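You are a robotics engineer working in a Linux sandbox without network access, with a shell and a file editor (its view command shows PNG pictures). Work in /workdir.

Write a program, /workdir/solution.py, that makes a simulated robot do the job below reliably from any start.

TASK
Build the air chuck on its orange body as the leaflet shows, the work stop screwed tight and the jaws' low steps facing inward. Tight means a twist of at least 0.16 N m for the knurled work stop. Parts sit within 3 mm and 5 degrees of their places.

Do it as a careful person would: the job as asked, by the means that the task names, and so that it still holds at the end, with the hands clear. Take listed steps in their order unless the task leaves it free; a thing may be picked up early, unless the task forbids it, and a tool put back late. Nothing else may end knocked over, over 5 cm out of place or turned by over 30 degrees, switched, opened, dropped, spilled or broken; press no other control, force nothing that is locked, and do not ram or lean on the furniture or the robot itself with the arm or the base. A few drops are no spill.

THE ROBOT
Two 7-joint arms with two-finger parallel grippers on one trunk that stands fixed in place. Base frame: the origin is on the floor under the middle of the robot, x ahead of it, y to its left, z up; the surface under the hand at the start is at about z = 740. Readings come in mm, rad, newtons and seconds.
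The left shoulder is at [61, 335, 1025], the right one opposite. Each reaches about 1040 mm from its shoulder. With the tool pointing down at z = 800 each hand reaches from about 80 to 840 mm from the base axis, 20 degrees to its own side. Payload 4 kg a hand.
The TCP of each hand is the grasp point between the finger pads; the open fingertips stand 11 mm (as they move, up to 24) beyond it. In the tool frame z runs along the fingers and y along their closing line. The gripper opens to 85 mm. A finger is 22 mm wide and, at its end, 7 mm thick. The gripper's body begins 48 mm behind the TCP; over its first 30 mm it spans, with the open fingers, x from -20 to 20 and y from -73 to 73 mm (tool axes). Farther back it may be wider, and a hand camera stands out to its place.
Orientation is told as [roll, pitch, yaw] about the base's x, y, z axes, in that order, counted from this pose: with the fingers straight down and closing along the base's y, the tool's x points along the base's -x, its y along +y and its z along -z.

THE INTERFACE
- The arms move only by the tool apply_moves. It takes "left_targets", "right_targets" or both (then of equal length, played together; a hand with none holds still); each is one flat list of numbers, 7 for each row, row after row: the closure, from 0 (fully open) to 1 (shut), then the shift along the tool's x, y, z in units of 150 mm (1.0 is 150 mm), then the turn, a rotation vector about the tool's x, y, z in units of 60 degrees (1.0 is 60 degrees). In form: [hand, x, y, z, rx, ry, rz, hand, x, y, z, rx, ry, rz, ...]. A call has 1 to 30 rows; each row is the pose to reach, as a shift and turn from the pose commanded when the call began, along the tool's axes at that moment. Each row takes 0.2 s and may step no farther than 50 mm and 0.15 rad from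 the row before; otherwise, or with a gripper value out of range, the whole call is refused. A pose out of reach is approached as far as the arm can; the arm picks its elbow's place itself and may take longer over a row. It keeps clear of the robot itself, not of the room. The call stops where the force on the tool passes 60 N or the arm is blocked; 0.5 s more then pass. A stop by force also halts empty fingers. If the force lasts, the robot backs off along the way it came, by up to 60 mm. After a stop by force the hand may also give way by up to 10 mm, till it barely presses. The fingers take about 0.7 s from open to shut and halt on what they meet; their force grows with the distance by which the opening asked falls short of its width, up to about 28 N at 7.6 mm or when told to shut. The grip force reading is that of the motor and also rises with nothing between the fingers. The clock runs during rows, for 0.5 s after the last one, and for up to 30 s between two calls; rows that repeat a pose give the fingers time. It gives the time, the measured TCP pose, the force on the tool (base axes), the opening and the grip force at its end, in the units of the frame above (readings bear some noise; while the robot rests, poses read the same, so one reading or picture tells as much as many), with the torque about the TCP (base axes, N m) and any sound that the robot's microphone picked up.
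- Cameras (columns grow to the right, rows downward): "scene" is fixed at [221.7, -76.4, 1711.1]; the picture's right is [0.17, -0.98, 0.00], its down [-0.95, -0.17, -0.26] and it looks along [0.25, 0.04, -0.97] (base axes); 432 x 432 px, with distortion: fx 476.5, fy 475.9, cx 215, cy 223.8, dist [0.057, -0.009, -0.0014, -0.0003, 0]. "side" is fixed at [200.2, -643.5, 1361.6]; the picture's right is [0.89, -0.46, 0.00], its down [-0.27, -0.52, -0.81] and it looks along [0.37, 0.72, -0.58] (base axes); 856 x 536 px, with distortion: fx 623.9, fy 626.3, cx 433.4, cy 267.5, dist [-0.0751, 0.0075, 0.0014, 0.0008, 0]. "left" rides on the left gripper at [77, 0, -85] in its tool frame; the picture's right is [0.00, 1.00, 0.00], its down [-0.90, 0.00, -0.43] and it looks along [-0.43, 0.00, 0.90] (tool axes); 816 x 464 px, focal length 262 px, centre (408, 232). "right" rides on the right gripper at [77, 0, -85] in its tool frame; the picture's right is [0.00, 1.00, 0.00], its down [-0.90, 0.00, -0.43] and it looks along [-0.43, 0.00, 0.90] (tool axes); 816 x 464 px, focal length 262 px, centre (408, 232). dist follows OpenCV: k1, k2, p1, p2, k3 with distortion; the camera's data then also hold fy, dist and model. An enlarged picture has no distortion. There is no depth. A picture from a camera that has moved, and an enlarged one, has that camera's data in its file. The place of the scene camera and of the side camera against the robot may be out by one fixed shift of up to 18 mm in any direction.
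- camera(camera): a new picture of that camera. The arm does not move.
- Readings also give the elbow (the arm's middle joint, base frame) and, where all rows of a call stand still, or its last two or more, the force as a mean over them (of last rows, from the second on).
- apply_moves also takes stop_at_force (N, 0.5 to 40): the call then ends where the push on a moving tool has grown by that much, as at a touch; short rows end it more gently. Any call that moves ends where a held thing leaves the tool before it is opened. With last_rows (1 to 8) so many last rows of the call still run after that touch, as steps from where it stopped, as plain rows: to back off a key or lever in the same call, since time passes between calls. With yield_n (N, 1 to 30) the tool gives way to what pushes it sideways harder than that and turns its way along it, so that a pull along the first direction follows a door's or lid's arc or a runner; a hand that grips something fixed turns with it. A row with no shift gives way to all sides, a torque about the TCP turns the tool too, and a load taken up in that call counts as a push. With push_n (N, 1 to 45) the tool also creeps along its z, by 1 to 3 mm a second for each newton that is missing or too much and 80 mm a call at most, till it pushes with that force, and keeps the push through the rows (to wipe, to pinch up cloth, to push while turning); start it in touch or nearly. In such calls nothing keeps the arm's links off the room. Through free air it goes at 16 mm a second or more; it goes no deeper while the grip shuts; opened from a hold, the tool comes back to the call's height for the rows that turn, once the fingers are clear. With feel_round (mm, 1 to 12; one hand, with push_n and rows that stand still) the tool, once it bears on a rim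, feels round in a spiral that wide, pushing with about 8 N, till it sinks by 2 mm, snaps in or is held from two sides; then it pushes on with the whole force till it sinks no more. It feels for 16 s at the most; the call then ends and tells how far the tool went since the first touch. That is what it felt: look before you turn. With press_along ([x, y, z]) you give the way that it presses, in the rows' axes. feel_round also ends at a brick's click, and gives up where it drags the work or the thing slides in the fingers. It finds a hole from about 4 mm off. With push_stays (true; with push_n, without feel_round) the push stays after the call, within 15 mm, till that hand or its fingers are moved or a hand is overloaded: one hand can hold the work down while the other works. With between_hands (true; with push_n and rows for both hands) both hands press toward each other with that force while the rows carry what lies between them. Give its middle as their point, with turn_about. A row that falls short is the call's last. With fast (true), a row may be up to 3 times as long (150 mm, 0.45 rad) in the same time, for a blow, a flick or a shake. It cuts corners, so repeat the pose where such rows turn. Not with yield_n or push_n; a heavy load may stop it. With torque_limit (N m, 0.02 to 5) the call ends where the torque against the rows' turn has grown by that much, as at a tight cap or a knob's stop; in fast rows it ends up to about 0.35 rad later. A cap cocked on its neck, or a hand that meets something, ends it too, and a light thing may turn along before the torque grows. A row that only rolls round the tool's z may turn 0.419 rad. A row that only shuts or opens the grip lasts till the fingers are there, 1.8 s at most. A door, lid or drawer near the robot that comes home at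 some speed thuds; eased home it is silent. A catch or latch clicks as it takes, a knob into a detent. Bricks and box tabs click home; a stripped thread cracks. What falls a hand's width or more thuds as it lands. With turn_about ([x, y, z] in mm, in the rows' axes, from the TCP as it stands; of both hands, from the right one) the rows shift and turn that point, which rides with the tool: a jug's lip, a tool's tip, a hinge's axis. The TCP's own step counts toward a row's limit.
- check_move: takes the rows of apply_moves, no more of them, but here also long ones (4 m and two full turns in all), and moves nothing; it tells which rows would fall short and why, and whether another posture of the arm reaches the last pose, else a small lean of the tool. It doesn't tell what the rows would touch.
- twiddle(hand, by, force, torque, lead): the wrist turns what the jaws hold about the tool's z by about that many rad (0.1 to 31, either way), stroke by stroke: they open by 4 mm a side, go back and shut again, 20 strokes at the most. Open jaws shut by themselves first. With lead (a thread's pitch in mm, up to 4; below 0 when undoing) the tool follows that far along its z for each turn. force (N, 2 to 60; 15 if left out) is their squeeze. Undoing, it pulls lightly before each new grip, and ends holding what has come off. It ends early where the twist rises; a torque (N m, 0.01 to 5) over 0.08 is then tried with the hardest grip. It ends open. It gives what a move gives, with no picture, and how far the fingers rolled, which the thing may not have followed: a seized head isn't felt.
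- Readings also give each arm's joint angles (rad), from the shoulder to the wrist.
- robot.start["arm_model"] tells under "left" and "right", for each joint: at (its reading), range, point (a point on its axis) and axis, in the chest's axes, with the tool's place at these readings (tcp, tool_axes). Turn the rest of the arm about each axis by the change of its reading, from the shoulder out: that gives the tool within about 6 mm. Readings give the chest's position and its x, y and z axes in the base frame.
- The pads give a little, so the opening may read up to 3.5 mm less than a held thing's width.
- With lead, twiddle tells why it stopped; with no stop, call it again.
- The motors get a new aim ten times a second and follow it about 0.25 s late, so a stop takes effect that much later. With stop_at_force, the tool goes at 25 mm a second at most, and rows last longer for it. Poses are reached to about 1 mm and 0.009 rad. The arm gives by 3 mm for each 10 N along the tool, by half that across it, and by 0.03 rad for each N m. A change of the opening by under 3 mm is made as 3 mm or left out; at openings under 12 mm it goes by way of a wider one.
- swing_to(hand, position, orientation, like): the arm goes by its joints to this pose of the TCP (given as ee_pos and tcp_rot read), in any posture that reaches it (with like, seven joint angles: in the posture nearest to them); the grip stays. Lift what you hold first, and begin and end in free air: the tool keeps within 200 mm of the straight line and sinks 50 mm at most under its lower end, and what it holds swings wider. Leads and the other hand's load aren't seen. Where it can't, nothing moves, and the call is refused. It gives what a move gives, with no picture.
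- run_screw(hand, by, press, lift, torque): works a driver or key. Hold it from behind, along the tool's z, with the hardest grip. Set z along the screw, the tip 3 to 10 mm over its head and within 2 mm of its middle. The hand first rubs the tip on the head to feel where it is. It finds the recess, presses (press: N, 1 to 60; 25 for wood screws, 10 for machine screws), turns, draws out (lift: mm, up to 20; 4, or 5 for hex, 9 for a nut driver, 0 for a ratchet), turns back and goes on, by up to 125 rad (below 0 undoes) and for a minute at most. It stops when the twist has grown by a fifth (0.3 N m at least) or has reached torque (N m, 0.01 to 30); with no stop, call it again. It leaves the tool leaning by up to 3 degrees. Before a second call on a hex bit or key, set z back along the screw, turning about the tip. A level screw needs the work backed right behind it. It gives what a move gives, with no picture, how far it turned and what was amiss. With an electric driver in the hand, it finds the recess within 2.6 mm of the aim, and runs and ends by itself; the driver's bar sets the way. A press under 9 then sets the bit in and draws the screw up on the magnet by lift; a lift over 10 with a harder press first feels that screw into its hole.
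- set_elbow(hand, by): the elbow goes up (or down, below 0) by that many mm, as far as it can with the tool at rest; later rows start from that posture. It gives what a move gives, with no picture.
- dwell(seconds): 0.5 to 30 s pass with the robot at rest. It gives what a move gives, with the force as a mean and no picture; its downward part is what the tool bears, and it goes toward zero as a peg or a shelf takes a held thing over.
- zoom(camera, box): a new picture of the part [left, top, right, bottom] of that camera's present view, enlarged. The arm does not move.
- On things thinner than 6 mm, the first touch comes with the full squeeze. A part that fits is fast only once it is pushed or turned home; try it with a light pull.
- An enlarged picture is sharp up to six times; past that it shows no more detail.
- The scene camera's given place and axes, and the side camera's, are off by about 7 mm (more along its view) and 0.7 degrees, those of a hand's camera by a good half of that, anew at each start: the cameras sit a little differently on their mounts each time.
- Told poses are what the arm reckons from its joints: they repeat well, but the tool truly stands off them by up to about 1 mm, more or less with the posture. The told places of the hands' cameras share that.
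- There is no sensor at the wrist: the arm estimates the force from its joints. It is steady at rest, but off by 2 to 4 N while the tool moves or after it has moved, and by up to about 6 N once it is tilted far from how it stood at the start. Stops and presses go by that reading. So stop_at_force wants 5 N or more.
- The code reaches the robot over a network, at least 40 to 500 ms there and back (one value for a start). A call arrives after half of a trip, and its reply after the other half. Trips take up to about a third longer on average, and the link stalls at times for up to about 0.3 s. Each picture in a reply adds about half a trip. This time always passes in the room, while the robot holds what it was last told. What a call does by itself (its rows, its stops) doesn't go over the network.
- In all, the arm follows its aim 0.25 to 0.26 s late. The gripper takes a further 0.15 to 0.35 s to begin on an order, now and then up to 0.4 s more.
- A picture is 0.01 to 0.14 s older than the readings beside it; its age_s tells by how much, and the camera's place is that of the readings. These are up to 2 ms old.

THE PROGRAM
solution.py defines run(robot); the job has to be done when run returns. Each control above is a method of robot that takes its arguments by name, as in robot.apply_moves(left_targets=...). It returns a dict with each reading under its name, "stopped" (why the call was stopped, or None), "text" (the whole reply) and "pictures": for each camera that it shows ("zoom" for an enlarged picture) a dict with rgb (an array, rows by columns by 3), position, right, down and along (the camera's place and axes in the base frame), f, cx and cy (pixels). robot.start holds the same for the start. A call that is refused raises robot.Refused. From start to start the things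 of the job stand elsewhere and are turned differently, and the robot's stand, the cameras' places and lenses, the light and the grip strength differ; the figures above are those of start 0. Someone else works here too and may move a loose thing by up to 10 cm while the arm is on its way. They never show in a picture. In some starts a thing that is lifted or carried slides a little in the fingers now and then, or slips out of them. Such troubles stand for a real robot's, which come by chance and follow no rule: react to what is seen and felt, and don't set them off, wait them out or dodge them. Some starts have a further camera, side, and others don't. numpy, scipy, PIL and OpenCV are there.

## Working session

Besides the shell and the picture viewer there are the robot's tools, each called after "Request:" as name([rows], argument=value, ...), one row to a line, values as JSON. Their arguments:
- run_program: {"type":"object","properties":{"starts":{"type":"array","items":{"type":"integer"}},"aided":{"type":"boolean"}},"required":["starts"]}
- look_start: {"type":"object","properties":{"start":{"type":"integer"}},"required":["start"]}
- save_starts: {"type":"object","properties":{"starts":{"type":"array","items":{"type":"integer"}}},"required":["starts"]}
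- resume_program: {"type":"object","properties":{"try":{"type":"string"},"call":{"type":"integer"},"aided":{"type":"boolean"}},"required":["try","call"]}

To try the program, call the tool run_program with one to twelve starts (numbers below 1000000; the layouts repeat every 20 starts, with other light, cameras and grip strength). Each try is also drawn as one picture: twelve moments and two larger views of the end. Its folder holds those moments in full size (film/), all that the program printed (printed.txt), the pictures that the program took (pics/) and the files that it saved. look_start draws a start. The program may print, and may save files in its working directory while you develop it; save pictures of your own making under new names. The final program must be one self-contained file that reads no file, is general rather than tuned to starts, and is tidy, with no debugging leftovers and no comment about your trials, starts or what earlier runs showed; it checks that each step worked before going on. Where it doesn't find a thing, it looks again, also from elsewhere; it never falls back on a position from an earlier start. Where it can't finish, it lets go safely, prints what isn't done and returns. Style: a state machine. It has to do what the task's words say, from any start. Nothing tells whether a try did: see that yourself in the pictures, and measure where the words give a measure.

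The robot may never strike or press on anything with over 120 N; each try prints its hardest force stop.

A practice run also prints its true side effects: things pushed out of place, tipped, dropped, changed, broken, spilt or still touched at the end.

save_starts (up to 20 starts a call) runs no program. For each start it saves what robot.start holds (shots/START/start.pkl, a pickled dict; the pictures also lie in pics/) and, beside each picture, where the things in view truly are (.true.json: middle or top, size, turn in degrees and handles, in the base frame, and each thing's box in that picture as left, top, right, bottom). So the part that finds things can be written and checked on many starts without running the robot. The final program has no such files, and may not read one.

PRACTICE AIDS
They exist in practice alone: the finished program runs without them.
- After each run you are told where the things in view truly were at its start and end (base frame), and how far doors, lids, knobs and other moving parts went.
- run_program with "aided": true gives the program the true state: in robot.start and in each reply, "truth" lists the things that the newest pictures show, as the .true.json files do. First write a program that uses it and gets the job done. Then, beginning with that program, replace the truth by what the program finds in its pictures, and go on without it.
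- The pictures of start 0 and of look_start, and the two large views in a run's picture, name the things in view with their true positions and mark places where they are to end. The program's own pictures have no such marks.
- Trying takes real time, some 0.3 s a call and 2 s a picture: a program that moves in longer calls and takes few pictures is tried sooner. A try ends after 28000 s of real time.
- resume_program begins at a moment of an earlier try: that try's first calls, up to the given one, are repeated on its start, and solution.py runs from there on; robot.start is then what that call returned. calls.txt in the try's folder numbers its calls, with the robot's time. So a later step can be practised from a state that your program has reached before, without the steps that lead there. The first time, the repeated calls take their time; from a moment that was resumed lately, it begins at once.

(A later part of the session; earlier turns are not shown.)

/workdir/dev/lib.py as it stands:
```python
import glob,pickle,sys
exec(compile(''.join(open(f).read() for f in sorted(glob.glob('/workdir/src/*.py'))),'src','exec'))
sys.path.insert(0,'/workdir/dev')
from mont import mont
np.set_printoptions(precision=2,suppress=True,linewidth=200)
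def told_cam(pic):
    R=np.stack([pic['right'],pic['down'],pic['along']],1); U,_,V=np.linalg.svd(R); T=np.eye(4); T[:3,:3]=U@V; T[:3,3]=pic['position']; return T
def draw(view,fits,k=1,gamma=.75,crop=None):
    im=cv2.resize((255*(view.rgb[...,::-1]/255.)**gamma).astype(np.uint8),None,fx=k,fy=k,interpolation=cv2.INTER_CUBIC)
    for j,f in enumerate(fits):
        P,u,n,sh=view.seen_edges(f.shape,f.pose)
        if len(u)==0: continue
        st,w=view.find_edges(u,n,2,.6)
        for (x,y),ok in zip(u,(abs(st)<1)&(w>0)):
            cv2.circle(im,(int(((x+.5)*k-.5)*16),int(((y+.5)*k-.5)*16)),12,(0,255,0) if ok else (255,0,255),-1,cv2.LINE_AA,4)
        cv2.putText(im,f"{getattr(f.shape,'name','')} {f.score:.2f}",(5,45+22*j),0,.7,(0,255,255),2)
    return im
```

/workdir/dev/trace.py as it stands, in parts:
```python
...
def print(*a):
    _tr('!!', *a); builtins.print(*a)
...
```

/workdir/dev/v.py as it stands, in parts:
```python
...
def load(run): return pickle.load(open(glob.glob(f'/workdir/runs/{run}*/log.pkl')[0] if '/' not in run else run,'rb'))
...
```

```bash
cd /workdir && cat src/c_vision.py; cat dev/trace.py; cat dev/drop.py; cat dev/s.py
```

```text
# ------------------------------------------------------------------------------------ vision

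SEEN = 0.55                 # share of its edges by which a thing counts as seen


@dataclass
class Fit:
    """A shape at a pose, and the share of its edges that a picture bears out."""
    shape: Shape
    pose: np.ndarray
    score: float = 0.0

    @property
    def middle(self):
        return apply(self.pose, self.shape.middle)

    @property
    def points(self):
        return apply(self.pose, self.shape.points)

    def distance(self, points, limit=20.0):
        """How near any of the points comes, up to the limit."""
        near = points[np.linalg.norm(points - self.middle, axis=1) < self.shape.radius + limit]
        return self.shape.distance(apply(inverse(self.pose), near)).min(initial=limit)


class View:
    """A picture from a known camera pose (x right, y down, z along the view)."""

    def __init__(self, picture, camera, hand=(), known=()):
        self.rgb, self.f = picture["rgb"], picture["f"]
        self.centre = np.array([picture["cx"], picture["cy"]]) - 0.5
        self.size = np.array(self.rgb.shape[1::-1])
        self.camera, self.eye = camera, camera[:3, 3]
        self.known, self.screens = list(known), [*hand, *known]     # these may hide what is looked for
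        self.blurs, self.maps = {}, {}

    @cached_property
    def tones(self):
        return 16 * np.sqrt(self.rgb.astype(np.float32) + 8)

    def project(self, points):
        local = (points - self.eye) @ self.camera[:3, :3]
        return self.f * local[..., :2] / np.maximum(local[..., 2:], 1) + self.centre

    def scale(self, point):
        """Pixels for a millimetre at that point."""
        return self.f / max((point - self.eye) @ self.camera[:3, 2], 1)

    def on_level(self, pixels, z):
        """Where the rays of these pixels meet a level plane."""
        flat = (np.asarray(pixels) - self.centre) / self.f
        rays = flat @ self.camera[:3, :2].T + self.camera[:3, 2]
        return self.eye + rays * (z - self.eye[2]) / np.minimum(rays[..., 2:], -1e-3)

    def inside(self, pixels):
        return ((pixels > 3) & (pixels < self.size - 4)).all(-1)

    def hidden(self, points, screens, margin=0.0):
        """Which points lie behind any of the screens."""
        result = np.zeros(len(points), bool)
        for screen in screens:
            undo = inverse(screen.pose)
            local, eye = apply(undo, points), apply(undo, self.eye)
            for prism in screen.shape.solids:
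                result |= prism.hides(local, eye, margin)
        return result

    def blurred(self, sigma):
        """The smoothed picture, and the slope that its grain alone gives."""
        if sigma not in self.blurs:
            image = cv2.GaussianBlur(self.tones, (0, 0), sigma)
            grain = np.median(np.linalg.norm(image[::4, 2::4] - image[::4, :-2:4], axis=2)) / 2
            self.blurs[sigma] = image, grain
        return self.blurs[sigma]

    def seen_edges(self, shape, frame, thin=1, screened=True):
        """World points, pixels and picture normals of the edges in sight, and their share of all."""
        edges = shape.edges(apply(inverse(frame), self.eye), thin)
        points, tangents = apply(frame, edges[:, :3]), edges[:, 3:] @ frame[:3, :3].T
        pixels = self.project(points)
        along = self.project(points + 0.1 * tangents) - pixels
        length = np.linalg.norm(along, axis=1)
        keep = length > 0.02 * self.scale(points.mean(0))
        total = max(keep.sum(), 1)
        keep &= self.inside(pixels) & ~self.hidden(points, self.screens if screened else ())
        return points[keep], pixels[keep], unit(along[keep])[:, ::-1] * (-1, 1), keep.sum() / total

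    def find_edges(self, pixels, normals, span, sigma):
        """For each pixel, the step along its normal to the likeliest edge, and a weight for it."""
        image, grain = self.blurred(sigma)
        steps = np.arange(-span - 1, span + 1.01, 0.5)
        tangents = normals[:, ::-1] * (1, -1) * max(1.0, sigma)
        profile = 0
        for aside in (-1.5, 0, 1.5):
            where = ((pixels + aside * tangents)[:, None] + normals[:, None] * steps[:, None]).astype(np.float32)
            profile = profile + cv2.remap(image, where[..., 0], where[..., 1], cv2.INTER_LINEAR,
                                          borderMode=cv2.BORDER_REPLICATE) / 3
        slope = np.linalg.norm(profile[:, 2:] - profile[:, :-2], axis=2)
        before, here, after = slope[:, :-2], slope[:, 1:-1], slope[:, 2:]
        floor = max(2.5 * grain, 0.8 / sigma)
        peaks = (here >= before) & (here > after) & (here > np.maximum(floor, 0.1 * slope.max(1, keepdims=True)))
        merit = peaks * np.sqrt(here) * np.exp(-0.5 * (steps[2:-2] / (0.45 * span)) ** 2)
        best = np.arange(len(pixels)), merit.argmax(1)
        bend = np.minimum(before[best] - 2 * here[best] + after[best], -1e-6)
        step = steps[2:-2][best[1]] + np.clip(0.25 * (before[best] - after[best]) / bend, -0.25, 0.25)
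        return step, (merit[best] > 0) * np.minimum(1, here[best] / (3 * floor))

    def refine(self, shape, start, spread, pivot=None, slack=1.5, anchor=None):
        """Fits a shape that is within slack of the start.  The spread tells how far it may be
        turned about, and shifted along, the axes of the pivot from the anchor."""
        anchor = start if anchor is None else anchor
        pivot = pose(apply(anchor, shape.middle)) if pivot is None else pivot
        relative = inverse(pivot) @ start @ inverse(anchor) @ pivot
        change, frame = np.r_[turn_of(relative), relative[:3, 3]], start
        stiffness = np.diag(1 / np.square(spread))
        scale = self.scale(apply(start, shape.middle))
        widest = max(3.0, slack * scale)
        spans = [max(2.0, widest * 0.68 ** k) for k in range(int(np.log(widest / 2) / 0.38) + 3)]
        for span in spans:
            points, pixels, normals, _ = self.seen_edges(shape, frame, 2 if span > 4 else 1)
            if len(points) < 12:
                return Fit(shape, frame)
            step, weight = self.find_edges(pixels, normals, round(span), max(0.6, round(span / 3) / 2))
            local = (points - self.eye) @ self.camera[:3, :3]
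            pull = np.c_[normals, -(normals * local[:, :2]).sum(1) / local[:, 2]] * self.f / local[:, 2:]
            pull = pull @ self.camera[:3, :3].T
            jacobian = np.hstack([np.cross(points - apply(pivot, change[3:]), pull) @ pivot[:3, :3],
                                  pull @ pivot[:3, :3]])
            move = np.zeros(6)
            for tolerance in span * np.array([0.8, 0.5, 0.3, 0.25, 0.25]):
                trust = weight / (1 + ((step - jacobian @ move) / tolerance) ** 2) ** 2 / (4 * tolerance ** 2)
                move = np.linalg.solve(jacobian.T @ (trust[:, None] * jacobian) + stiffness,
                                       jacobian.T @ (trust * step) - stiffness @ change)
            change = change + move
            frame = pivot @ pose(change[3:], change[:3]) @ inverse(pivot) @ anchor
        return Fit(shape, frame, self.score(shape, frame))

    def confirm(self, shape, starts, spread, pivot=None):
        """Fits a shape from one start after another, till the picture bears it out well."""
        fits = []
        for start in starts:
            fits.append(self.refine(shape, start, spread, pivot, slack=2.5))
            if fits[-1].score > 0.72:
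                break
        return max(fits, key=lambda fit: fit.score)

    def score(self, shape, frame):
        """The share of the shape's edges in sight that the picture shows."""
        points, pixels, normals, share = self.seen_edges(shape, frame)
        if len(points) < 12:
            return 0.0
        step, weight = self.find_edges(pixels, normals, 2, 0.6)
        return float(np.mean((abs(step) < 1.0) * np.minimum(1, 2 * weight))) * min(1, share / 0.25)

    def evidence(self, fit):
        """The length of a fit's edges that the picture shows, less a half of those that it lacks."""
        return (1.5 * fit.score - 0.5) * len(self.seen_edges(fit.shape, fit.pose)[0]) * fit.shape.spacing

    def edge_cells(self, pixels, normals, shrink):
        """Direction, row and column of edges in the edge maps."""
        cells = np.clip(np.round((pixels + 0.5) / shrink - 0.5).astype(int), 0, self.size // shrink - 1)
        return np.round(np.arctan2(normals[:, 1], normals[:, 0]) / (np.pi / 8)).astype(int) % 8, cells[:, 1], cells[:, 0]

    def edge_maps(self, shrink):
        """The shrunken picture's edge strength in eight directions, without the known things' edges."""
        if shrink not in self.maps:
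            small = cv2.resize(cv2.GaussianBlur(self.tones, (0, 0), 0.6 * shrink), None, fx=1 / shrink,
                               fy=1 / shrink, interpolation=cv2.INTER_LINEAR)
            dx, dy = cv2.Sobel(small, -1, 1, 0) / 8, cv2.Sobel(small, -1, 0, 1) / 8
            strength = np.sqrt((dx ** 2 + dy ** 2).sum(2)) + 1e-3
            strong = strength / (strength + 5) * strength / cv2.dilate(strength, np.ones((3, 3)))
            maps = np.stack([
                cv2.GaussianBlur(strong * (np.linalg.norm(dx * np.cos(a) + dy * np.sin(a), axis=2) / strength) ** 6,
                                 (0, 0), 0.8) for a in np.arange(8) * np.pi / 8])
            known = np.zeros(maps.shape, bool)
            for thing in self.known:
                _, pixels, normals, _ = self.seen_edges(thing.shape, thing.pose, screened=False)
                known[self.edge_cells(pixels, normals, shrink)] = True
            self.maps[shrink] = maps * ~maximum_filter(known, (3, 5, 5), mode=("wrap", "constant", "constant"))
        return self.maps[shrink]

    def slide(self, shape, frame, reach):
        """Slides a guess over its level, up to reach, to where its edges agree best with the picture."""
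        middle = apply(frame, shape.middle)
        scale = self.scale(middle)
        shrink = max(1, round(scale * min(shape.radius / 28, 1.4)))
        _, pixels, normals, share = self.seen_edges(shape, frame, 3)
        if share < 0.2:
            return Fit(shape, frame)
        count = int(np.ceil(reach * scale / shrink))
        padded = np.pad(self.edge_maps(shrink), ((0, 0), (count, count), (count, count)))
        windows = np.lib.stride_tricks.sliding_window_view(padded, (2 * count + 1,) * 2, axis=(1, 2))
        votes = windows[self.edge_cells(pixels, normals, shrink)].mean(0)
        row, column = np.unravel_index(votes.argmax(), votes.shape)
        moved = self.on_level(self.project(middle) + shrink * (np.array([column, row]) - count), middle[2])
        return Fit(shape, shifted(frame, moved - middle), float(votes.max()))

    def likeliest(self, shape, guesses, reach, keep):
        return sorted((self.slide(shape, guess, reach) for guess in guesses), key=lambda fit: -fit.score)[:keep]

    def search(self, shape, guesses, reach, spread, keep=3):
        """The fits that grow from the likeliest of the guessed poses, the best first."""
        fits = [self.refine(shape, fit.pose, spread, slack=max(2.5, shape.radius / 14))
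                for fit in self.likeliest(shape, guesses, reach, keep)]
        return sorted(fits, key=self.evidence, reverse=True)

    def strange_spots(self, middle, radius, size):
        """The places round a point, on its level, where a thing of that size would explain the most unknown edges."""
        shrink = max(1, round(self.scale(middle)))
        edges = self.edge_maps(shrink).max(0)
        cells = np.moveaxis(np.indices(edges.shape)[::-1], 0, -1)
        points = self.on_level(shrink * (cells + 0.5) - 0.5, middle[2])
        near = np.linalg.norm(points - middle, axis=2) < radius
        near[near] = ~self.hidden(points[near], self.screens[:1], 4)
        density = cv2.GaussianBlur(edges ** 2 * near, (0, 0), size ** 2 / 64 * self.scale(middle) / shrink)
        return [point for point, _ in islice(peaks(density, points, density.max() / 3, lambda _: 1.35 * size), 3)]


def peaks(values, points, least, gap):
    """Yields the points and values of a map's peaks, the highest first, each gap(value) from the next."""
    values = values.copy()
    while values.max() > least:
        cell = np.unravel_index(values.argmax(), values.shape)
        yield points[cell], float(values[cell])
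        values[np.linalg.norm(points - points[cell], axis=2) < gap(values[cell])] = 0


class TableMap:
    """A view redrawn from straight above."""
    CELL = 2.5
    XS, YS = np.arange(150, 920, CELL), np.arange(-620, 620, CELL)

    def __init__(self, view, table, height):
        self.view = view
        self.points = np.stack(np.meshgrid(self.XS, self.YS, table + height, indexing="ij"), -1)[:, :, 0]
        pixels = view.project(self.points).astype(np.float32)
        self.feet = view.on_level(pixels, table)
        self.seen = view.inside(pixels) & (unit(view.eye - self.points)[..., 2] > 0.6)
        self.seen &= ~self.behind(view.screens, self.seen, 3)
        self.tones = np.log(cv2.remap(view.rgb, pixels[..., 0], pixels[..., 1], cv2.INTER_LINEAR) + np.float32(12))

    @classmethod
    def cells(cls, points):
        """The rows and columns of the cells under the points."""
        return tuple(np.clip(np.round((points[..., axis] - ticks[0]) / cls.CELL).astype(int), 0, len(ticks) - 1)
                     for axis, ticks in enumerate((cls.XS, cls.YS)))

    @classmethod
    def depth(cls, cells):
        """How far each cell lies within the marked ones."""
        return cls.CELL * cv2.distanceTransform(cells.astype(np.uint8), cv2.DIST_L2, 5)

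    def behind(self, screens, cells, margin):
        result = np.zeros_like(cells)
        result[cells] = self.view.hidden(self.feet[cells], screens, margin)
        return result

    def orange_spots(self):
        red, green, blue = np.moveaxis(self.tones, 2, 0)
        orange = cv2.GaussianBlur(np.clip(np.minimum(red - blue, 4 * (red - green)) - 0.5, 0, 0.8) * self.seen, (0, 0), 14)
        return [point for point, _ in islice(peaks(orange, self.points, 0.06, lambda _: 130), 3)]

    def patches(self, cells, least):
        """The connected patches of the marked cells that are at least that large."""
        _, labels, figures, _ = cv2.connectedComponentsWithStats(cells.astype(np.uint8), connectivity=4)
        areas = figures[1:, cv2.CC_STAT_AREA] * self.CELL ** 2
        return [labels == label + 1 for label in np.flatnonzero(areas > least)]

    def bare(self, middle):
        """The bare table: wide, smooth patches of the colour that is commonest round the middle."""
        def alike(difference, hue, shade):
            brightness = difference.mean(-1, keepdims=True)
            return (np.linalg.norm(difference - brightness, axis=-1) < hue) & (abs(brightness[..., 0]) < shade)

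        tones = cv2.GaussianBlur(self.tones, (0, 0), 0.8)
        slope = np.linalg.norm(cv2.morphologyEx(tones, cv2.MORPH_GRADIENT, np.ones((3, 3))), axis=2)
        smooth = self.patches(self.seen & (slope < 0.06 + 2 * np.median(slope[self.seen])), 3000)
        near = np.linalg.norm(self.points - middle, axis=2) < 300
        if not smooth:
            return np.zeros_like(near)
        colour = np.median(tones[max(smooth, key=lambda patch: (patch & near).sum())], axis=0)
        core = np.any([patch for patch in smooth if alike(np.median(tones[patch], axis=0) - colour, 0.13, 0.35)], axis=0)
        weight = core.astype(np.float32)
        local = cv2.blur(tones * weight[..., None], (25, 25)) / (cv2.blur(weight, (25, 25))[..., None] + 1e-6)
        return np.any(self.patches(core | self.seen & alike(self.tones - local, 0.09, 0.25), 1500), axis=0)

    def plain(self, bare, known):
        """The cells that show the bare table or a known thing."""
        return bare | self.behind(known, ~bare, 4)

    def blots(self, plain):
        """Middles and radii of the other patches, as far as they are of a part's size."""
        cells = self.seen & ~plain & (self.depth(self.depth(~plain) < 68) > 72)
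        found = []
        for point, radius in peaks(cv2.GaussianBlur(self.depth(cells), (0, 0), 0.8), self.points, 6.3, lambda r: r + 14):
            ring = self.seen & (abs(np.linalg.norm(self.points - point, axis=2) - radius - 16) < 4)
            if plain[ring].sum() > 0.5 * ring.sum():
                found.append((point, radius))
        return found
# ---- development tracing (not part of the final program)
import pickle, time, builtins
np.set_printoptions(precision=2, suppress=True, linewidth=200)
_LOG = []
_STATE = ['']
_TRACE = []
def _tr(*a): _TRACE.append(' '.join(map(str, a)))
def print(*a):
    _tr('!!', *a); builtins.print(*a)
def _wrap(cls, name, after):
    f = getattr(cls, name)
    def g(self, *a, **k):
        r = f(self, *a, **k); after(self, r, *a, **k); return r
    g.__name__ = name
    setattr(cls, name, g)
_SKIP = ('left_', 'right_', 'chest', 'clock', 'left joints allow', 'right joints allow')
def _read(s, r, reply):
    h = s.name
    _tr('   %s t%.1f' % (h[0], reply['clock']), s.position, 'yaw%.3f' % s.yaw, 'lean', (1000 * lean_of(s.tool @ DOWN)[:2]).round(), 'w', s.opening, reply[h + '_grip_force'], 'F', reply[h + '_ft_force'], 'q567', np.array(reply[h + '_joint angles'][4:]),
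          [l for l in reply['text'].split('\n') if l and not l.startswith(_SKIP)] or '')
_wrap(Arm, 'read', _read)
_wrap(Arm, 'can_pass', lambda s, r, *t: _tr('      can_pass', s.name, r, 'slants %.2f %.2f' % (slant_of(t[1]), slant_of(t[4])), t[4][:3, 3]))
def _view(s, v, picture, known=()):
    v.tag = len(_LOG)
    _LOG.append(dict(pic={k: x for k, x in picture.items() if k != 'rgb'}, png=cv2.imencode('.png', picture['rgb'])[1], camera=v.camera, arm=s.name, tool=s.tool.copy(), opening=s.opening, state=_STATE[0], fits=[], screens=[(f.shape.name, f.pose) for f in v.screens], table=_JOB[0].bench.table if _JOB else 740))
_wrap(Arm, 'view', _view)
_JOB = []
_wrap(Job, '__init__', lambda s, r, robot: _JOB.append(s))
_DEPTH = [0]
def _fitlog(name):
    f = getattr(View, name)
    def g(self, *a, **k):
        _DEPTH[0] += 1
        try: res = f(self, *a, **k)
        finally: _DEPTH[0] -= 1
        if not _DEPTH[0] and hasattr(self, 'tag'):
            r = res[0] if name == 'search' else res
            nm = getattr(r.shape, 'name', 'pads'); start = a[1] if name == 'refine' else None
            _LOG[self.tag]['fits'].append((nm, r.pose, r.score, start))
            fr = r.pose @ DOWN if nm == 'pads' else r.pose
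            _tr('      #%d %s %.2f ev%.0f' % (self.tag, nm, r.score, self.evidence(r)), r.middle, 'yaw %.1f tilt %.1f' % (np.degrees(yaw_of(fr)), np.degrees(tilt_of(fr))),
                  *(('d', (r.pose - start)[:3, 3], np.degrees(turn_of(r.pose @ inverse(start)))) if start is not None else ()))
        return res
    setattr(View, name, g)
_fitlog('refine'); _fitlog('search'); _fitlog('confirm')
def _hold(f):
    def g(self):
        before = self.move.grip.copy(); r = f(self); d = inverse(self.move.grip) @ before
        _tr('      hold', r, 'shift', (inverse(self.move.grip) - inverse(before))[:3, 3], 'turn', np.degrees(turn_of(d)))
        return r
    return g
Job.measure_hold = _hold(Job.measure_hold)
def _state(name):
    f = getattr(Job, name)
    def g(self, *a, **k):
        _STATE[0] = name
        m = self.move
        _tr('==', name, (m.arm.name, m.part.shape.name, m.seat, 'cost %.1f margin %.1f w %.0f slants %.0f %.0f' % (m.cost, m.margin, m.width, np.degrees(slant_of(m.grasp)), np.degrees(slant_of(m.goal @ m.grip)))) if m and name == 'pick' else '', 'cpu %.0f' % time.process_time())
        try: return f(self, *a, **k)
        finally:
            if self.move and name in ('insert', 'screw'): _tr('      gap %.2f' % self.move.gap(), 'miss', (inverse(self.move.goal) @ self.move.held.pose)[:2, 3])
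    g.__name__ = name
    setattr(Job, name, g)
for _n in _STATES: _state(_n)
_run = run
def run(robot):
    try: _run(robot)
    finally:
        pickle.dump(_LOG, open('log.pkl', 'wb')); open('trace.txt', 'w').write('\n'.join(_TRACE) + '\n')
# ---- development hook: drops every part once
_RNG = [None]; _DROPPED = {}
PATIENCE = 90
_CHUCK_SHARE = 0.6
_carry = Job.carry
def carry(self):
    move, arm, b = self.move, self.move.arm, self.bench
    if _RNG[0] is None: _RNG[0] = np.random.default_rng(int(abs(self.robot.start['left_ee_pos'][0]) * 10))
    rng = _RNG[0]; key = (b.step, len(b.free_seats(b.step)))
    if move.seat is None or key in _DROPPED: return _carry(self)
    _DROPPED[key] = 1
    on = rng.random() < _CHUCK_SHARE
    if on:
        t = shifted(move.above_goal(max(b.kind.hover, b.table + 80 - move.goal[2, 3])), np.r_[rng.normal(0, 14, 2), 0]); a = rng.uniform(0, .25)
    else:
        toward = b.body.middle - move.part.middle; toward[2] = 0
        t = shifted(move.grasp, unit(toward) * rng.uniform(0, max(0, norm(toward) - 100)) + (0, 0, 60)); a = rng.uniform(.3, .75) * (.4 if move.part.shape is COVER else 1)
        if move.part.shape is WORK_STOP: a = rng.uniform(.7, .9)
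    d = rng.uniform(0, TAU)
    t = arm.leaning(turned(t, a * np.array([np.cos(d), np.sin(d), 0]), t[:3, 3]))
    try: self.travel(arm, t, move.held)
    except Fault: pass
    arm.set_fingers(move.width + 14); arm.set_fingers(SHUT if False else move.width + 14)
    _tr('!! DROPPED', move.part.shape.name, 'over chuck' if on else 'over table', 'tilt %.0f' % np.degrees(a), move.held.middle)
    raise Fault('dropped on purpose')
Job.carry = carry
_camera_look = Arm.look
def look(self):
    r = self.robot.camera(camera=self.name)
    if _DROPPED:
        b = _JOB[0].bench
        for t in r.get('truth') or []:
            if b.step is not None and b.kind.shape.name in t['name'] and (t.get('tilt', 0) > 2 or t['centre'][2] > b.table + 25) and all(norm(np.array(t['centre']) - p.middle) > 5 for p in b.seated.values()):
                _tr('!!   truth', t['name'], t['centre'], 'tilt', t.get('tilt'), 'yaw', t.get('yaw'))
    return self.view(r['pictures'][self.name])
Arm.look = look
"""summary of traces: s.py RUNPREFIX"""
import sys,glob,re
for d in sorted(glob.glob(f'/workdir/runs/{sys.argv[1]}*')):
    try: L=open(d+'/trace.txt').read().split('\n')
    except OSError: continue
    st=''; part=''; out=[]; gaps=[]; miss=[]; low=[]; cpu=0
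    for l in L:
        if l.startswith('=='):
            st=l.split()[1]; cpu=l.split()[-1]
            if st=='pick': part=re.sub(r"[(),']",'',l[8:l.index('cost')-1]).strip(); info=l[l.index('cost'):l.index("')")]
            if st=='pick' and 'slants 0 0' not in l: out.append('    pick %s %s'%(part,info))
        elif l.startswith('!!') and 'is built' not in l: out.append('  '+l[:150]+' ['+part+']')
        elif 'hold' in l[:12]:
            v=[float(x) for x in re.findall(r'-?\d+\.?\d*',l)]
            if 'False' in l or max(map(abs,v[:3]))>1.6 or max(map(abs,v[3:]))>2.5: out.append('    %s %s'%(part,' '.join(l.split())))
        elif 'gap' in l[:10] and st=='insert':
            v=[float(x) for x in re.findall(r'-?\d+\.?\d*',l)]; gaps.append(v[0]-(7.3 if 'stop' in part else 0)); miss.append(max(map(abs,v[1:])))
        elif 'strokes' in l: out.append('    tw '+l[l.index("['"):][:130])
        elif 'sound' in l or 'heard' in l or 'thud' in l: out.append('    '+st+' '+l[l.index("['"):][:130])
        elif l.startswith('      #') and st in('pick','check','inspect','level','calibrate'):
            m=re.search(r'#(\d+) (.*?) (\d\.\d\d)',l)
            if float(m[3])<.7: low.append('%s#%s %s %s'%(st,m[1],m[2],m[3]))
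    print(d.split('/')[-1],'OK' if any('is built' in l for l in L) else 'FAIL','cpu',cpu,'gaps %.1f..%.1f miss %.1f'%(min(gaps+[0]),max(gaps+[0]),max(miss+[0])),low)
    for o in out:
        if '-q' not in sys.argv or o.startswith('  !!'): print(o)
```

```bash
cd /workdir && ls runs | tail -20; grep -n "q567" runs/014_start4*/trace.txt | awk '{print}' | grep -E "q567 \[ *-?[0-9.]+ +-" | head -20 | cut -c1-220; python3 - <<'E'
import pickle
s=pickle.load(open('/workdir/shots/0/start.pkl','rb'))
for h in ('left','right'):
    print(s['arm_model'][h]['range'], s[h+'_joint angles'])
E
```

```text
010_start19
011_start1
011_start2
012_start2
012_start4
012_start5
013_start10
013_start11
013_start12
013_start4
013_start5
013_start6
013_start8
013_start9
014_start13
014_start14
014_start15
014_start16
014_start2
014_start4
376:   l t421.7 [344.8 129.4 768.7] yaw4.718 lean [-665.   -0.] w 31.2 20.6 F [-4.0, 2.5, 1.3] q567 [-1.07 -0.09 -0.48] 
377:   l t423.3 [344.8 129.5 768.8] yaw4.720 lean [-665.   -2.] w 37.4 0.0 F [-3.7, 3.3, -1.5] q567 [-1.07 -0.09 -0.48] 
501:   r t575.0 [ 446.5 -205.4  804.1] yaw-2.017 lean [ 829. -394.] w 43.7 0.0 F [2.5, 0.8, 1.1] q567 [-0.23 -0.1   1.85] 
502:   r t578.6 [ 467.7 -159.3  764.2] yaw-2.017 lean [ 829. -394.] w 43.7 0.1 F [2.1, 1.6, 0.4] q567 [-0.28 -0.27  1.92] 
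503:   r t580.4 [ 467.6 -159.2  764.3] yaw-2.019 lean [ 829. -394.] w 31.2 21.1 F [2.0, 1.8, 1.0] q567 [-0.28 -0.27  1.92] 
505:   r t582.0 [ 467.9 -159.5  820.4] yaw-2.017 lean [ 829. -394.] w 31.2 20.6 F [2.3, 1.2, -1.9] q567 [-0.35 -0.18  1.83] 
918:   r t1281.7 [344.5 -67.2 830.1] yaw-4.715 lean [911.   0.] w 17.9 21.9 F [-0.1, 2.4, 1.3] q567 [ 1.38 -0.21 -2.96] 
919:   r t1283.9 [344.2 -67.2 800.3] yaw-4.713 lean [918.  -2.] w 17.9 21.1 F [0.6, 1.9, 2.4] q567 [ 1.19 -0.27 -2.69] 
923:   r t1287.0 [344.7 -67.9 775.7] yaw-4.721 lean [918. -11.] w 17.9 20.7 F [0.2, 2.3, 3.5] q567 [ 1.12 -0.35 -2.58] ["stopped in row 10 (right hand): the force on the tool changed by as much as was asked; the commande
924:   r t1288.2 [344.7 -67.9 775.7] yaw-4.721 lean [918. -11.] w 24.6 0.1 F [0.3, 2.2, 3.3] q567 [ 1.12 -0.35 -2.58] 
969:   r t1361.1 [385.3 -99.9 767.7] yaw-4.756 lean [783. -34.] w 30.0 0.0 F [1.2, 2.1, 1.7] q567 [ 0.78 -0.04 -2.31] 
970:   r t1362.5 [385.3 -99.9 767.8] yaw-4.756 lean [783. -34.] w 17.9 20.8 F [1.0, 2.3, 1.9] q567 [ 0.78 -0.04 -2.31] 
973:   r t1370.8 [ 412.3 -152.1  825.2] yaw-3.533 lean [-300. -730.] w 17.9 20.7 F [-0.3, 1.0, 3.0] q567 [-1.58 -0.6   0.18] 
974:   r t1373.0 [ 412.1 -152.2  795. ] yaw-3.533 lean [-299. -728.] w 17.9 20.7 F [0.3, 0.0, 1.2] q567 [-1.46 -0.6   0.01] 
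978:   r t1375.7 [ 412.5 -151.8  770.8] yaw-3.535 lean [-300. -730.] w 17.9 20.3 F [-0.2, 0.3, 3.6] q567 [-1.36 -0.62 -0.12] 
979:   r t1376.9 [ 412.8 -151.6  769.7] yaw-3.544 lean [-307. -727.] w 24.2 0.0 F [0.3, 0.2, 2.0] q567 [-1.38 -0.61 -0.11] 
980:   r t1379.0 [ 374.2 -135.8  811. ] yaw-3.544 lean [-307. -727.] w 24.2 0.2 F [1.7, -0.4, 1.3] q567 [-1.69 -0.65  0.13] 
983:   r t1380.2 [ 374.4 -135.8  817.4] yaw-3.544 lean [-307. -727.] w 30.0 0.0 F [1.3, 0.7, -0.2] q567 [-1.71 -0.66  0.16] 
984:   r t1382.9 [ 419.5 -154.5  818.1] yaw-3.531 lean [ 2. -1.] w 30.0 0.0 F [1.0, 2.9, 0.9] q567 [-2.54 -0.72  1.73] 
987:   r t1385.7 [ 419.4 -154.5  818.1] yaw-3.539 lean [-0.  0.] w 30.0 0.1 F [1.6, 3.0, 1.0] q567 [-2.54 -0.72  1.73] 
[[-3.05433, 3.05433], [-2.19911, 2.19911], [-3.05433, 3.05433], [0.03491, 2.53073], [-3.05433, 3.05433], [-2.04204, 2.04204], [-3.05433, 3.05433]] [0.105, 0.33, -0.529, 1.422, 0.166, 1.431, 2.506]
[[-3.05433, 3.05433], [-2.19911, 2.19911], [-3.05433, 3.05433], [0.03491, 2.53073], [-3.05433, 3.05433], [-2.04204, 2.04204], [-3.05433, 3.05433]] [-0.532, 0.508, -1.185, 1.393, 0.468, 1.545, 2.527]
```

```bash
cd /workdir && cat dev/t9.py; cat dev/t16.py; cp -r src tmp/v3
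```

```text
"""offline planning over the saved layouts"""
from lib import *
import json,time
NAMES={'chuck piston':PISTON,'master jaw':MASTER_JAW,'chuck cover':COVER,'knurled work stop':WORK_STOP,'stepped top jaw':TOP_JAW}
class R: pass
def scene(n):
    d=pickle.load(open(f'shots/{n}/start.pkl','rb')); r=R(); r.start=d; d.setdefault('stopped',None)
    arms=[Arm(r,'left'),Arm(r,'right')]; b=Bench(); th={}
    for f in glob.glob(f'shots/{n}/pics/*.true.json'):
        for t in json.load(open(f))['things']:
            if t['name'] in NAMES: th[tuple(t['centre'])]=t
    b.loose=[Fit(NAMES[t['name']],upright(*c[:2],740,np.radians(t['yaw']))) for c,t in th.items()]
    views=[a.view(d['pictures'][a.name]) for a in arms]; fs=[]
    for v in views:
        for p in TableMap(v,740,40).orange_spots(): fs.append(v.search(BODY,[upright(*p[:2],740,a) for a in BODY.turns(.2)],30,[.005,.005,.3,20,20,10])[0])
    f=max(fs,key=lambda f:f.score); b.body=Fit(BODY,upright(*f.pose[:2,3],740,yaw_of(f.pose)))
    for v in views:
        m=TableMap(v,740,15); b.plain|=m.plain(m.bare(b.body.middle),b.things())
    return arms,b
if __name__=='__main__':
  for n in map(int,sys.argv[1:]):
    arms,b=scene(n); out=[]; t0=time.time()
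    while b.step is not None and len(out)<14:
        parts=[p for p in b.loose if p.shape is b.kind.shape]
        m=next(Planner(b,arms).moves(parts),None)
        if m is None: out.append('NONE '+b.kind.shape.name+str(len(parts))); break
        out.append('%s%s%s c%.1f m%.1f'%(m.arm.name[0],m.part.shape.name[0].upper(),'' if m.seat is not None else '->%s sl%.0f'%(m.goal[:2,3].round(),np.degrees(slant_of(m.grasp))),m.cost,m.margin))
        b.forget(m.part.middle,1)
        if m.seat is None: b.loose.append(Fit(m.part.shape,m.goal))
        else: b.seated[b.step,m.seat]=Fit(m.part.shape,m.goal)
    print(n,b.body.pose[:2,3].round(),' | '.join(out),'%.0fs'%(time.time()-t0))
"""offline: every resting attitude must have a way up"""
from t11 import *
from t9 import scene
arms,b=scene(2); b.plain[:]=True
cases=[(PISTON,105,0),(PISTON,90,0),(PISTON,180,0),(MASTER_JAW,90,90),(MASTER_JAW,102,90),(MASTER_JAW,90,0),(MASTER_JAW,104,0),(MASTER_JAW,140,90),(MASTER_JAW,180,0),(WORK_STOP,90,0),(WORK_STOP,180,0),
 (TOP_JAW,90,0),(TOP_JAW,90,90),(TOP_JAW,90,180),(TOP_JAW,154,180),(TOP_JAW,180,0)]
for shape,tilt,side in cases[int(sys.argv[1])::2]:
    t=time.time()
    p=Fit(shape,shape.resting(spin(1.5)@pitch(np.radians(tilt))@spin(np.radians(side)),np.array([450,150,740.]))); b.loose=[p]; P=Planner(b,arms)
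    r=sorted(P.regrips(p),key=lambda f:f[0].cost)
    print(shape.name,tilt,side,len(r),[(m.arm.name[0],m.width,round(m.cost,1),round(np.degrees(slant_of(m.grasp))),round(np.degrees(tilt_of(a))),len(P.set_downs(m,a))) for m,a in r[:6:2]],'%.0fs'%(time.time()-t),flush=True)
```

```bash
cd /workdir && sed -n 960,1030p runs/014_start4/trace.txt | cut -c1-330; grep -n "q567" runs/014_start4/trace.txt | grep -E "q567 \[ *-?[0-9.]+ +-" | wc -l; for r in runs/01[34]*; do echo $r $(grep -E "q567 \[ *-?[0-9.]+ +-" $r/trace.txt | wc -l); done
```

```text
== choose  cpu 354
   l t1348.1 [ 400.2  400.7 1029.8] yaw0.689 lean [-2.  4.] w 37.8 0.1 F [-0.7, 0.1, 0.0] q567 [0.36 1.31 2.26] 
      can_pass right True slants 0.78 0.79 [ 412.51 -151.9   770.88]
== pick ('right', 'top jaw', None, 'cost 3.5 margin 6.0 w 18 slants 45 45') cpu 361
   r t1351.3 [ 384.5 -100.1  838.6] yaw-4.754 lean [2. 5.] w 30.4 0.1 F [0.1, 1.2, 1.2] q567 [ 0.77  0.9  -2.96] 
   r t1353.1 [ 384.5 -100.3  819.3] yaw-4.752 lean [2. 7.] w 30.4 0.1 F [0.6, 1.3, 3.4] q567 [ 0.77  0.82 -2.95] 
      #124 top jaw 0.94 ev254 [385.81 -89.1  759.69] yaw 87.2 tilt 89.9
      #124 top jaw 0.94 ev255 [385.81 -89.09 759.68] yaw 87.2 tilt 89.9
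   r t1357.5 [ 383.7 -143.   810.7] yaw-4.758 lean [783. -36.] w 30.4 0.0 F [1.2, 3.0, 1.0] q567 [ 0.78  0.21 -2.29] 
   r t1361.1 [385.3 -99.9 767.7] yaw-4.756 lean [783. -34.] w 30.0 0.0 F [1.2, 2.1, 1.7] q567 [ 0.78 -0.04 -2.31] 
   r t1362.5 [385.3 -99.9 767.8] yaw-4.756 lean [783. -34.] w 17.9 20.8 F [1.0, 2.3, 1.9] q567 [ 0.78 -0.04 -2.31] 
== carry  cpu 363
   r t1364.0 [ 385.  -100.   823.4] yaw-4.756 lean [783. -34.] w 17.9 21.3 F [2.0, 2.1, 0.8] q567 [ 0.69  0.12 -2.33] 
   r t1370.8 [ 412.3 -152.1  825.2] yaw-3.533 lean [-300. -730.] w 17.9 20.7 F [-0.3, 1.0, 3.0] q567 [-1.58 -0.6   0.18] 
   r t1373.0 [ 412.1 -152.2  795. ] yaw-3.533 lean [-299. -728.] w 17.9 20.7 F [0.3, 0.0, 1.2] q567 [-1.46 -0.6   0.01] 
== set_down  cpu 363
      #125 top jaw 0.84 ev235 [ 419.63 -155.33  783.79] yaw 157.6 tilt 0.3
      hold True shift [-0.16  0.02  0.12] turn [ 0.05 -0.19 -0.18]
   r t1375.7 [ 412.5 -151.8  770.8] yaw-3.535 lean [-300. -730.] w 17.9 20.3 F [-0.2, 0.3, 3.6] q567 [-1.36 -0.62 -0.12] 
   r t1376.9 [ 412.8 -151.6  769.7] yaw-3.544 lean [-307. -727.] w 24.2 0.0 F [0.3, 0.2, 2.0] q567 [-1.38 -0.61 -0.11] 
   r t1379.0 [ 374.2 -135.8  811. ] yaw-3.544 lean [-307. -727.] w 24.2 0.2 F [1.7, -0.4, 1.3] q567 [-1.69 -0.65  0.13] 
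== choose  cpu 363
== pick ('right', 'top jaw', 0, 'cost 2.8 margin 6.0 w 18 slants 0 0') cpu 363
   r t1380.2 [ 374.4 -135.8  817.4] yaw-3.544 lean [-307. -727.] w 30.0 0.0 F [1.3, 0.7, -0.2] q567 [-1.71 -0.66  0.16] 
   r t1382.9 [ 419.5 -154.5  818.1] yaw-3.531 lean [ 2. -1.] w 30.0 0.0 F [1.0, 2.9, 0.9] q567 [-2.54 -0.72  1.73] 
      #126 top jaw 0.96 ev418 [ 419.63 -154.89  759.72] yaw 157.1 tilt 0.0
      #126 top jaw 0.96 ev418 [ 419.63 -154.89  759.72] yaw 157.1 tilt 0.1
   r t1385.7 [ 419.4 -154.5  818.1] yaw-3.539 lean [-0.  0.] w 30.0 0.1 F [1.6, 3.0, 1.0] q567 [-2.54 -0.72  1.73] 
   r t1388.4 [ 419.5 -155.3  773.4] yaw-3.537 lean [-0.  0.] w 30.0 0.1 F [2.9, 2.8, 2.1] q567 [-2.45 -0.61  1.64] 
   r t1389.6 [ 419.6 -155.3  773.5] yaw-3.537 lean [1. 2.] w 17.9 20.5 F [2.8, 2.8, 2.4] q567 [-2.45 -0.61  1.64] 
== carry  cpu 365
   r t1391.2 [ 419.5 -155.2  824.7] yaw-3.537 lean [-0.  0.] w 17.9 20.7 F [1.2, 0.9, 0.1] q567 [-2.56 -0.74  1.74] 
   r t1393.5 [465.2  65.9 885. ] yaw-4.187 lean [-4.  6.] w 17.9 20.5 F [-2.0, 0.2, 1.3] q567 [-2.75 -1.17  1.05] 
   r t1395.2 [464.8  65.1 869.1] yaw-4.187 lean [-4.  6.] w 17.9 20.6 F [-0.5, 0.8, 1.8] q567 [-2.73 -1.13  1.04] 
== aim  cpu 365
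      #127 top jaw 0.87 ev278 [464.83  64.83 855.34] yaw 120.3 tilt 0.5
      hold True shift [ 0.34 -0.06  0.29] turn [ 0.09  0.25 -0.19]
      #128 orange body 0.20 ev-19 [484.97  30.37 778.45] yaw 120.2 tilt 0.1 d [-0.14  0.45 -0.05] [ 0.01  0.   -0.  ]
   r t1396.8 [465.1  66.2 867. ] yaw-4.187 lean [-4.  6.] w 17.9 20.4 F [-0.7, 0.4, 0.6] q567 [-2.73 -1.13  1.04] 
   r t1398.7 [465.1  66.4 844.6] yaw-4.187 lean [4. 3.] w 17.9 20.6 F [-0.8, -0.6, -0.4] q567 [-2.73 -1.06  1.03] 
== insert  cpu 365
   r t1400.9 [465.1  65.8 833.4] yaw-4.187 lean [3. 2.] w 17.9 21.0 F [1.1, 1.2, 4.3] q567 [-2.72 -1.04  1.02] 
      gap -0.19 miss [-0.52 -0.67]
== release  cpu 365
   r t1402.1 [465.   65.6 831.2] yaw-4.187 lean [3. 2.] w 24.2 0.1 F [2.2, 0.2, 1.1] q567 [-2.72 -1.03  1.02] 
   r t1404.0 [465.2  65.7 878.1] yaw-4.187 lean [3. 2.] w 24.2 0.1 F [-1.1, 0.5, 0.6] q567 [-2.73 -1.14  1.04] 
== check  cpu 365
      #129 top jaw 0.93 ev378 [465.18  65.56 819.82] yaw 120.3 tilt 0.1
== choose  cpu 365
== inspect  cpu 365
   r t1405.6 [465.3  65.5 912.2] yaw-4.187 lean [3. 2.] w 24.2 0.1 F [1.0, -1.0, 0.9] q567 [-2.75 -1.22  1.05] 
   r t1407.2 [485.3  29.8 967.9] yaw2.026 lean [1. 2.] w 24.2 0.0 F [-0.7, 0.8, 3.8] q567 [-2.77 -1.35  1.07] 
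      #130 work stop 0.86 ev250 [485.07  30.04 817.37] yaw -89.7 tilt 0.2
      #131 top jaw 0.96 ev468 [526.5   30.12 819.86] yaw -0.0 tilt 0.1
      #132 top jaw 0.95 ev458 [465.32  -5.15 819.82] yaw -119.8 tilt 0.0
      #133 top jaw 0.91 ev369 [464.84  65.17 819.98] yaw 120.3 tilt 0.1
== finish  cpu 365
   r t1412.9 [ 449.5 -149.   993.7] yaw-6.641 lean [0. 1.] w 24.2 0.1 F [0.9, 1.3, 1.5] q567 [-3.02 -1.19 -0.91] 
   r t1417.9 [ 413.6 -328.4 1019.6] yaw-9.024 lean [3. 3.] w 24.2 0.1 F [1.7, 2.3, 1.6] q567 [-3.06 -1.21 -2.83] 
   r t1419.0 [ 409.  -352.2 1022.9] yaw-9.313 lean [3. 2.] w 24.2 0.0 F [0.6, 1.0, 1.1] q567 [-3.07 -1.22 -3.05] ['right hand out of reach, approached as far as the arm can: row 3 (row 3: joint 5, 7 at its end (1 is at the shoulder); short by 3.0 mm and 0.07 rad)']
!! Setback in finish: the right arm stopped short: out of reach
== recover  cpu 365
   r t1421.0 [ 409.5 -351.6 1053.2] yaw-9.313 lean [-5.  1.] w 24.2 0.0 F [2.3, 1.2, 0.6] q567 [-3.06 -1.32 -3.06] 
== choose  cpu 365
== inspect  cpu 365
   l t1424.2 [485.2  30.2 974. ] yaw-0.126 lean [-0. -2.] w 37.8 0.1 F [0.0, 2.3, 1.1] q567 [0.71 1.44 2.13] 
   l t1425.4 [485.3  30.1 968.7] yaw-0.126 lean [-2. -2.] w 37.8 0.1 F [-1.8, 3.3, 0.5] q567 [0.71 1.42 2.13] 
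      #134 work stop 0.85 ev245 [484.4   29.78 817.54] yaw -89.7 tilt 0.2
      #135 top jaw 0.93 ev467 [526.08  29.71 819.83] yaw -0.0 tilt 0.1
      #136 top jaw 0.94 ev452 [464.98  -5.54 819.78] yaw -119.8 tilt 0.1
      #137 top jaw 0.96 ev460 [464.49  64.8  819.68] yaw 120.3 tilt 0.2
36
runs/013_start10 0
runs/013_start11 0
runs/013_start12 0
runs/013_start4 0
runs/013_start5 2
runs/013_start6 0
runs/013_start8 0
runs/013_start9 0
runs/014_start13 4
runs/014_start14 0
runs/014_start15 4
runs/014_start16 0
runs/014_start2 0
runs/014_start4 36
```

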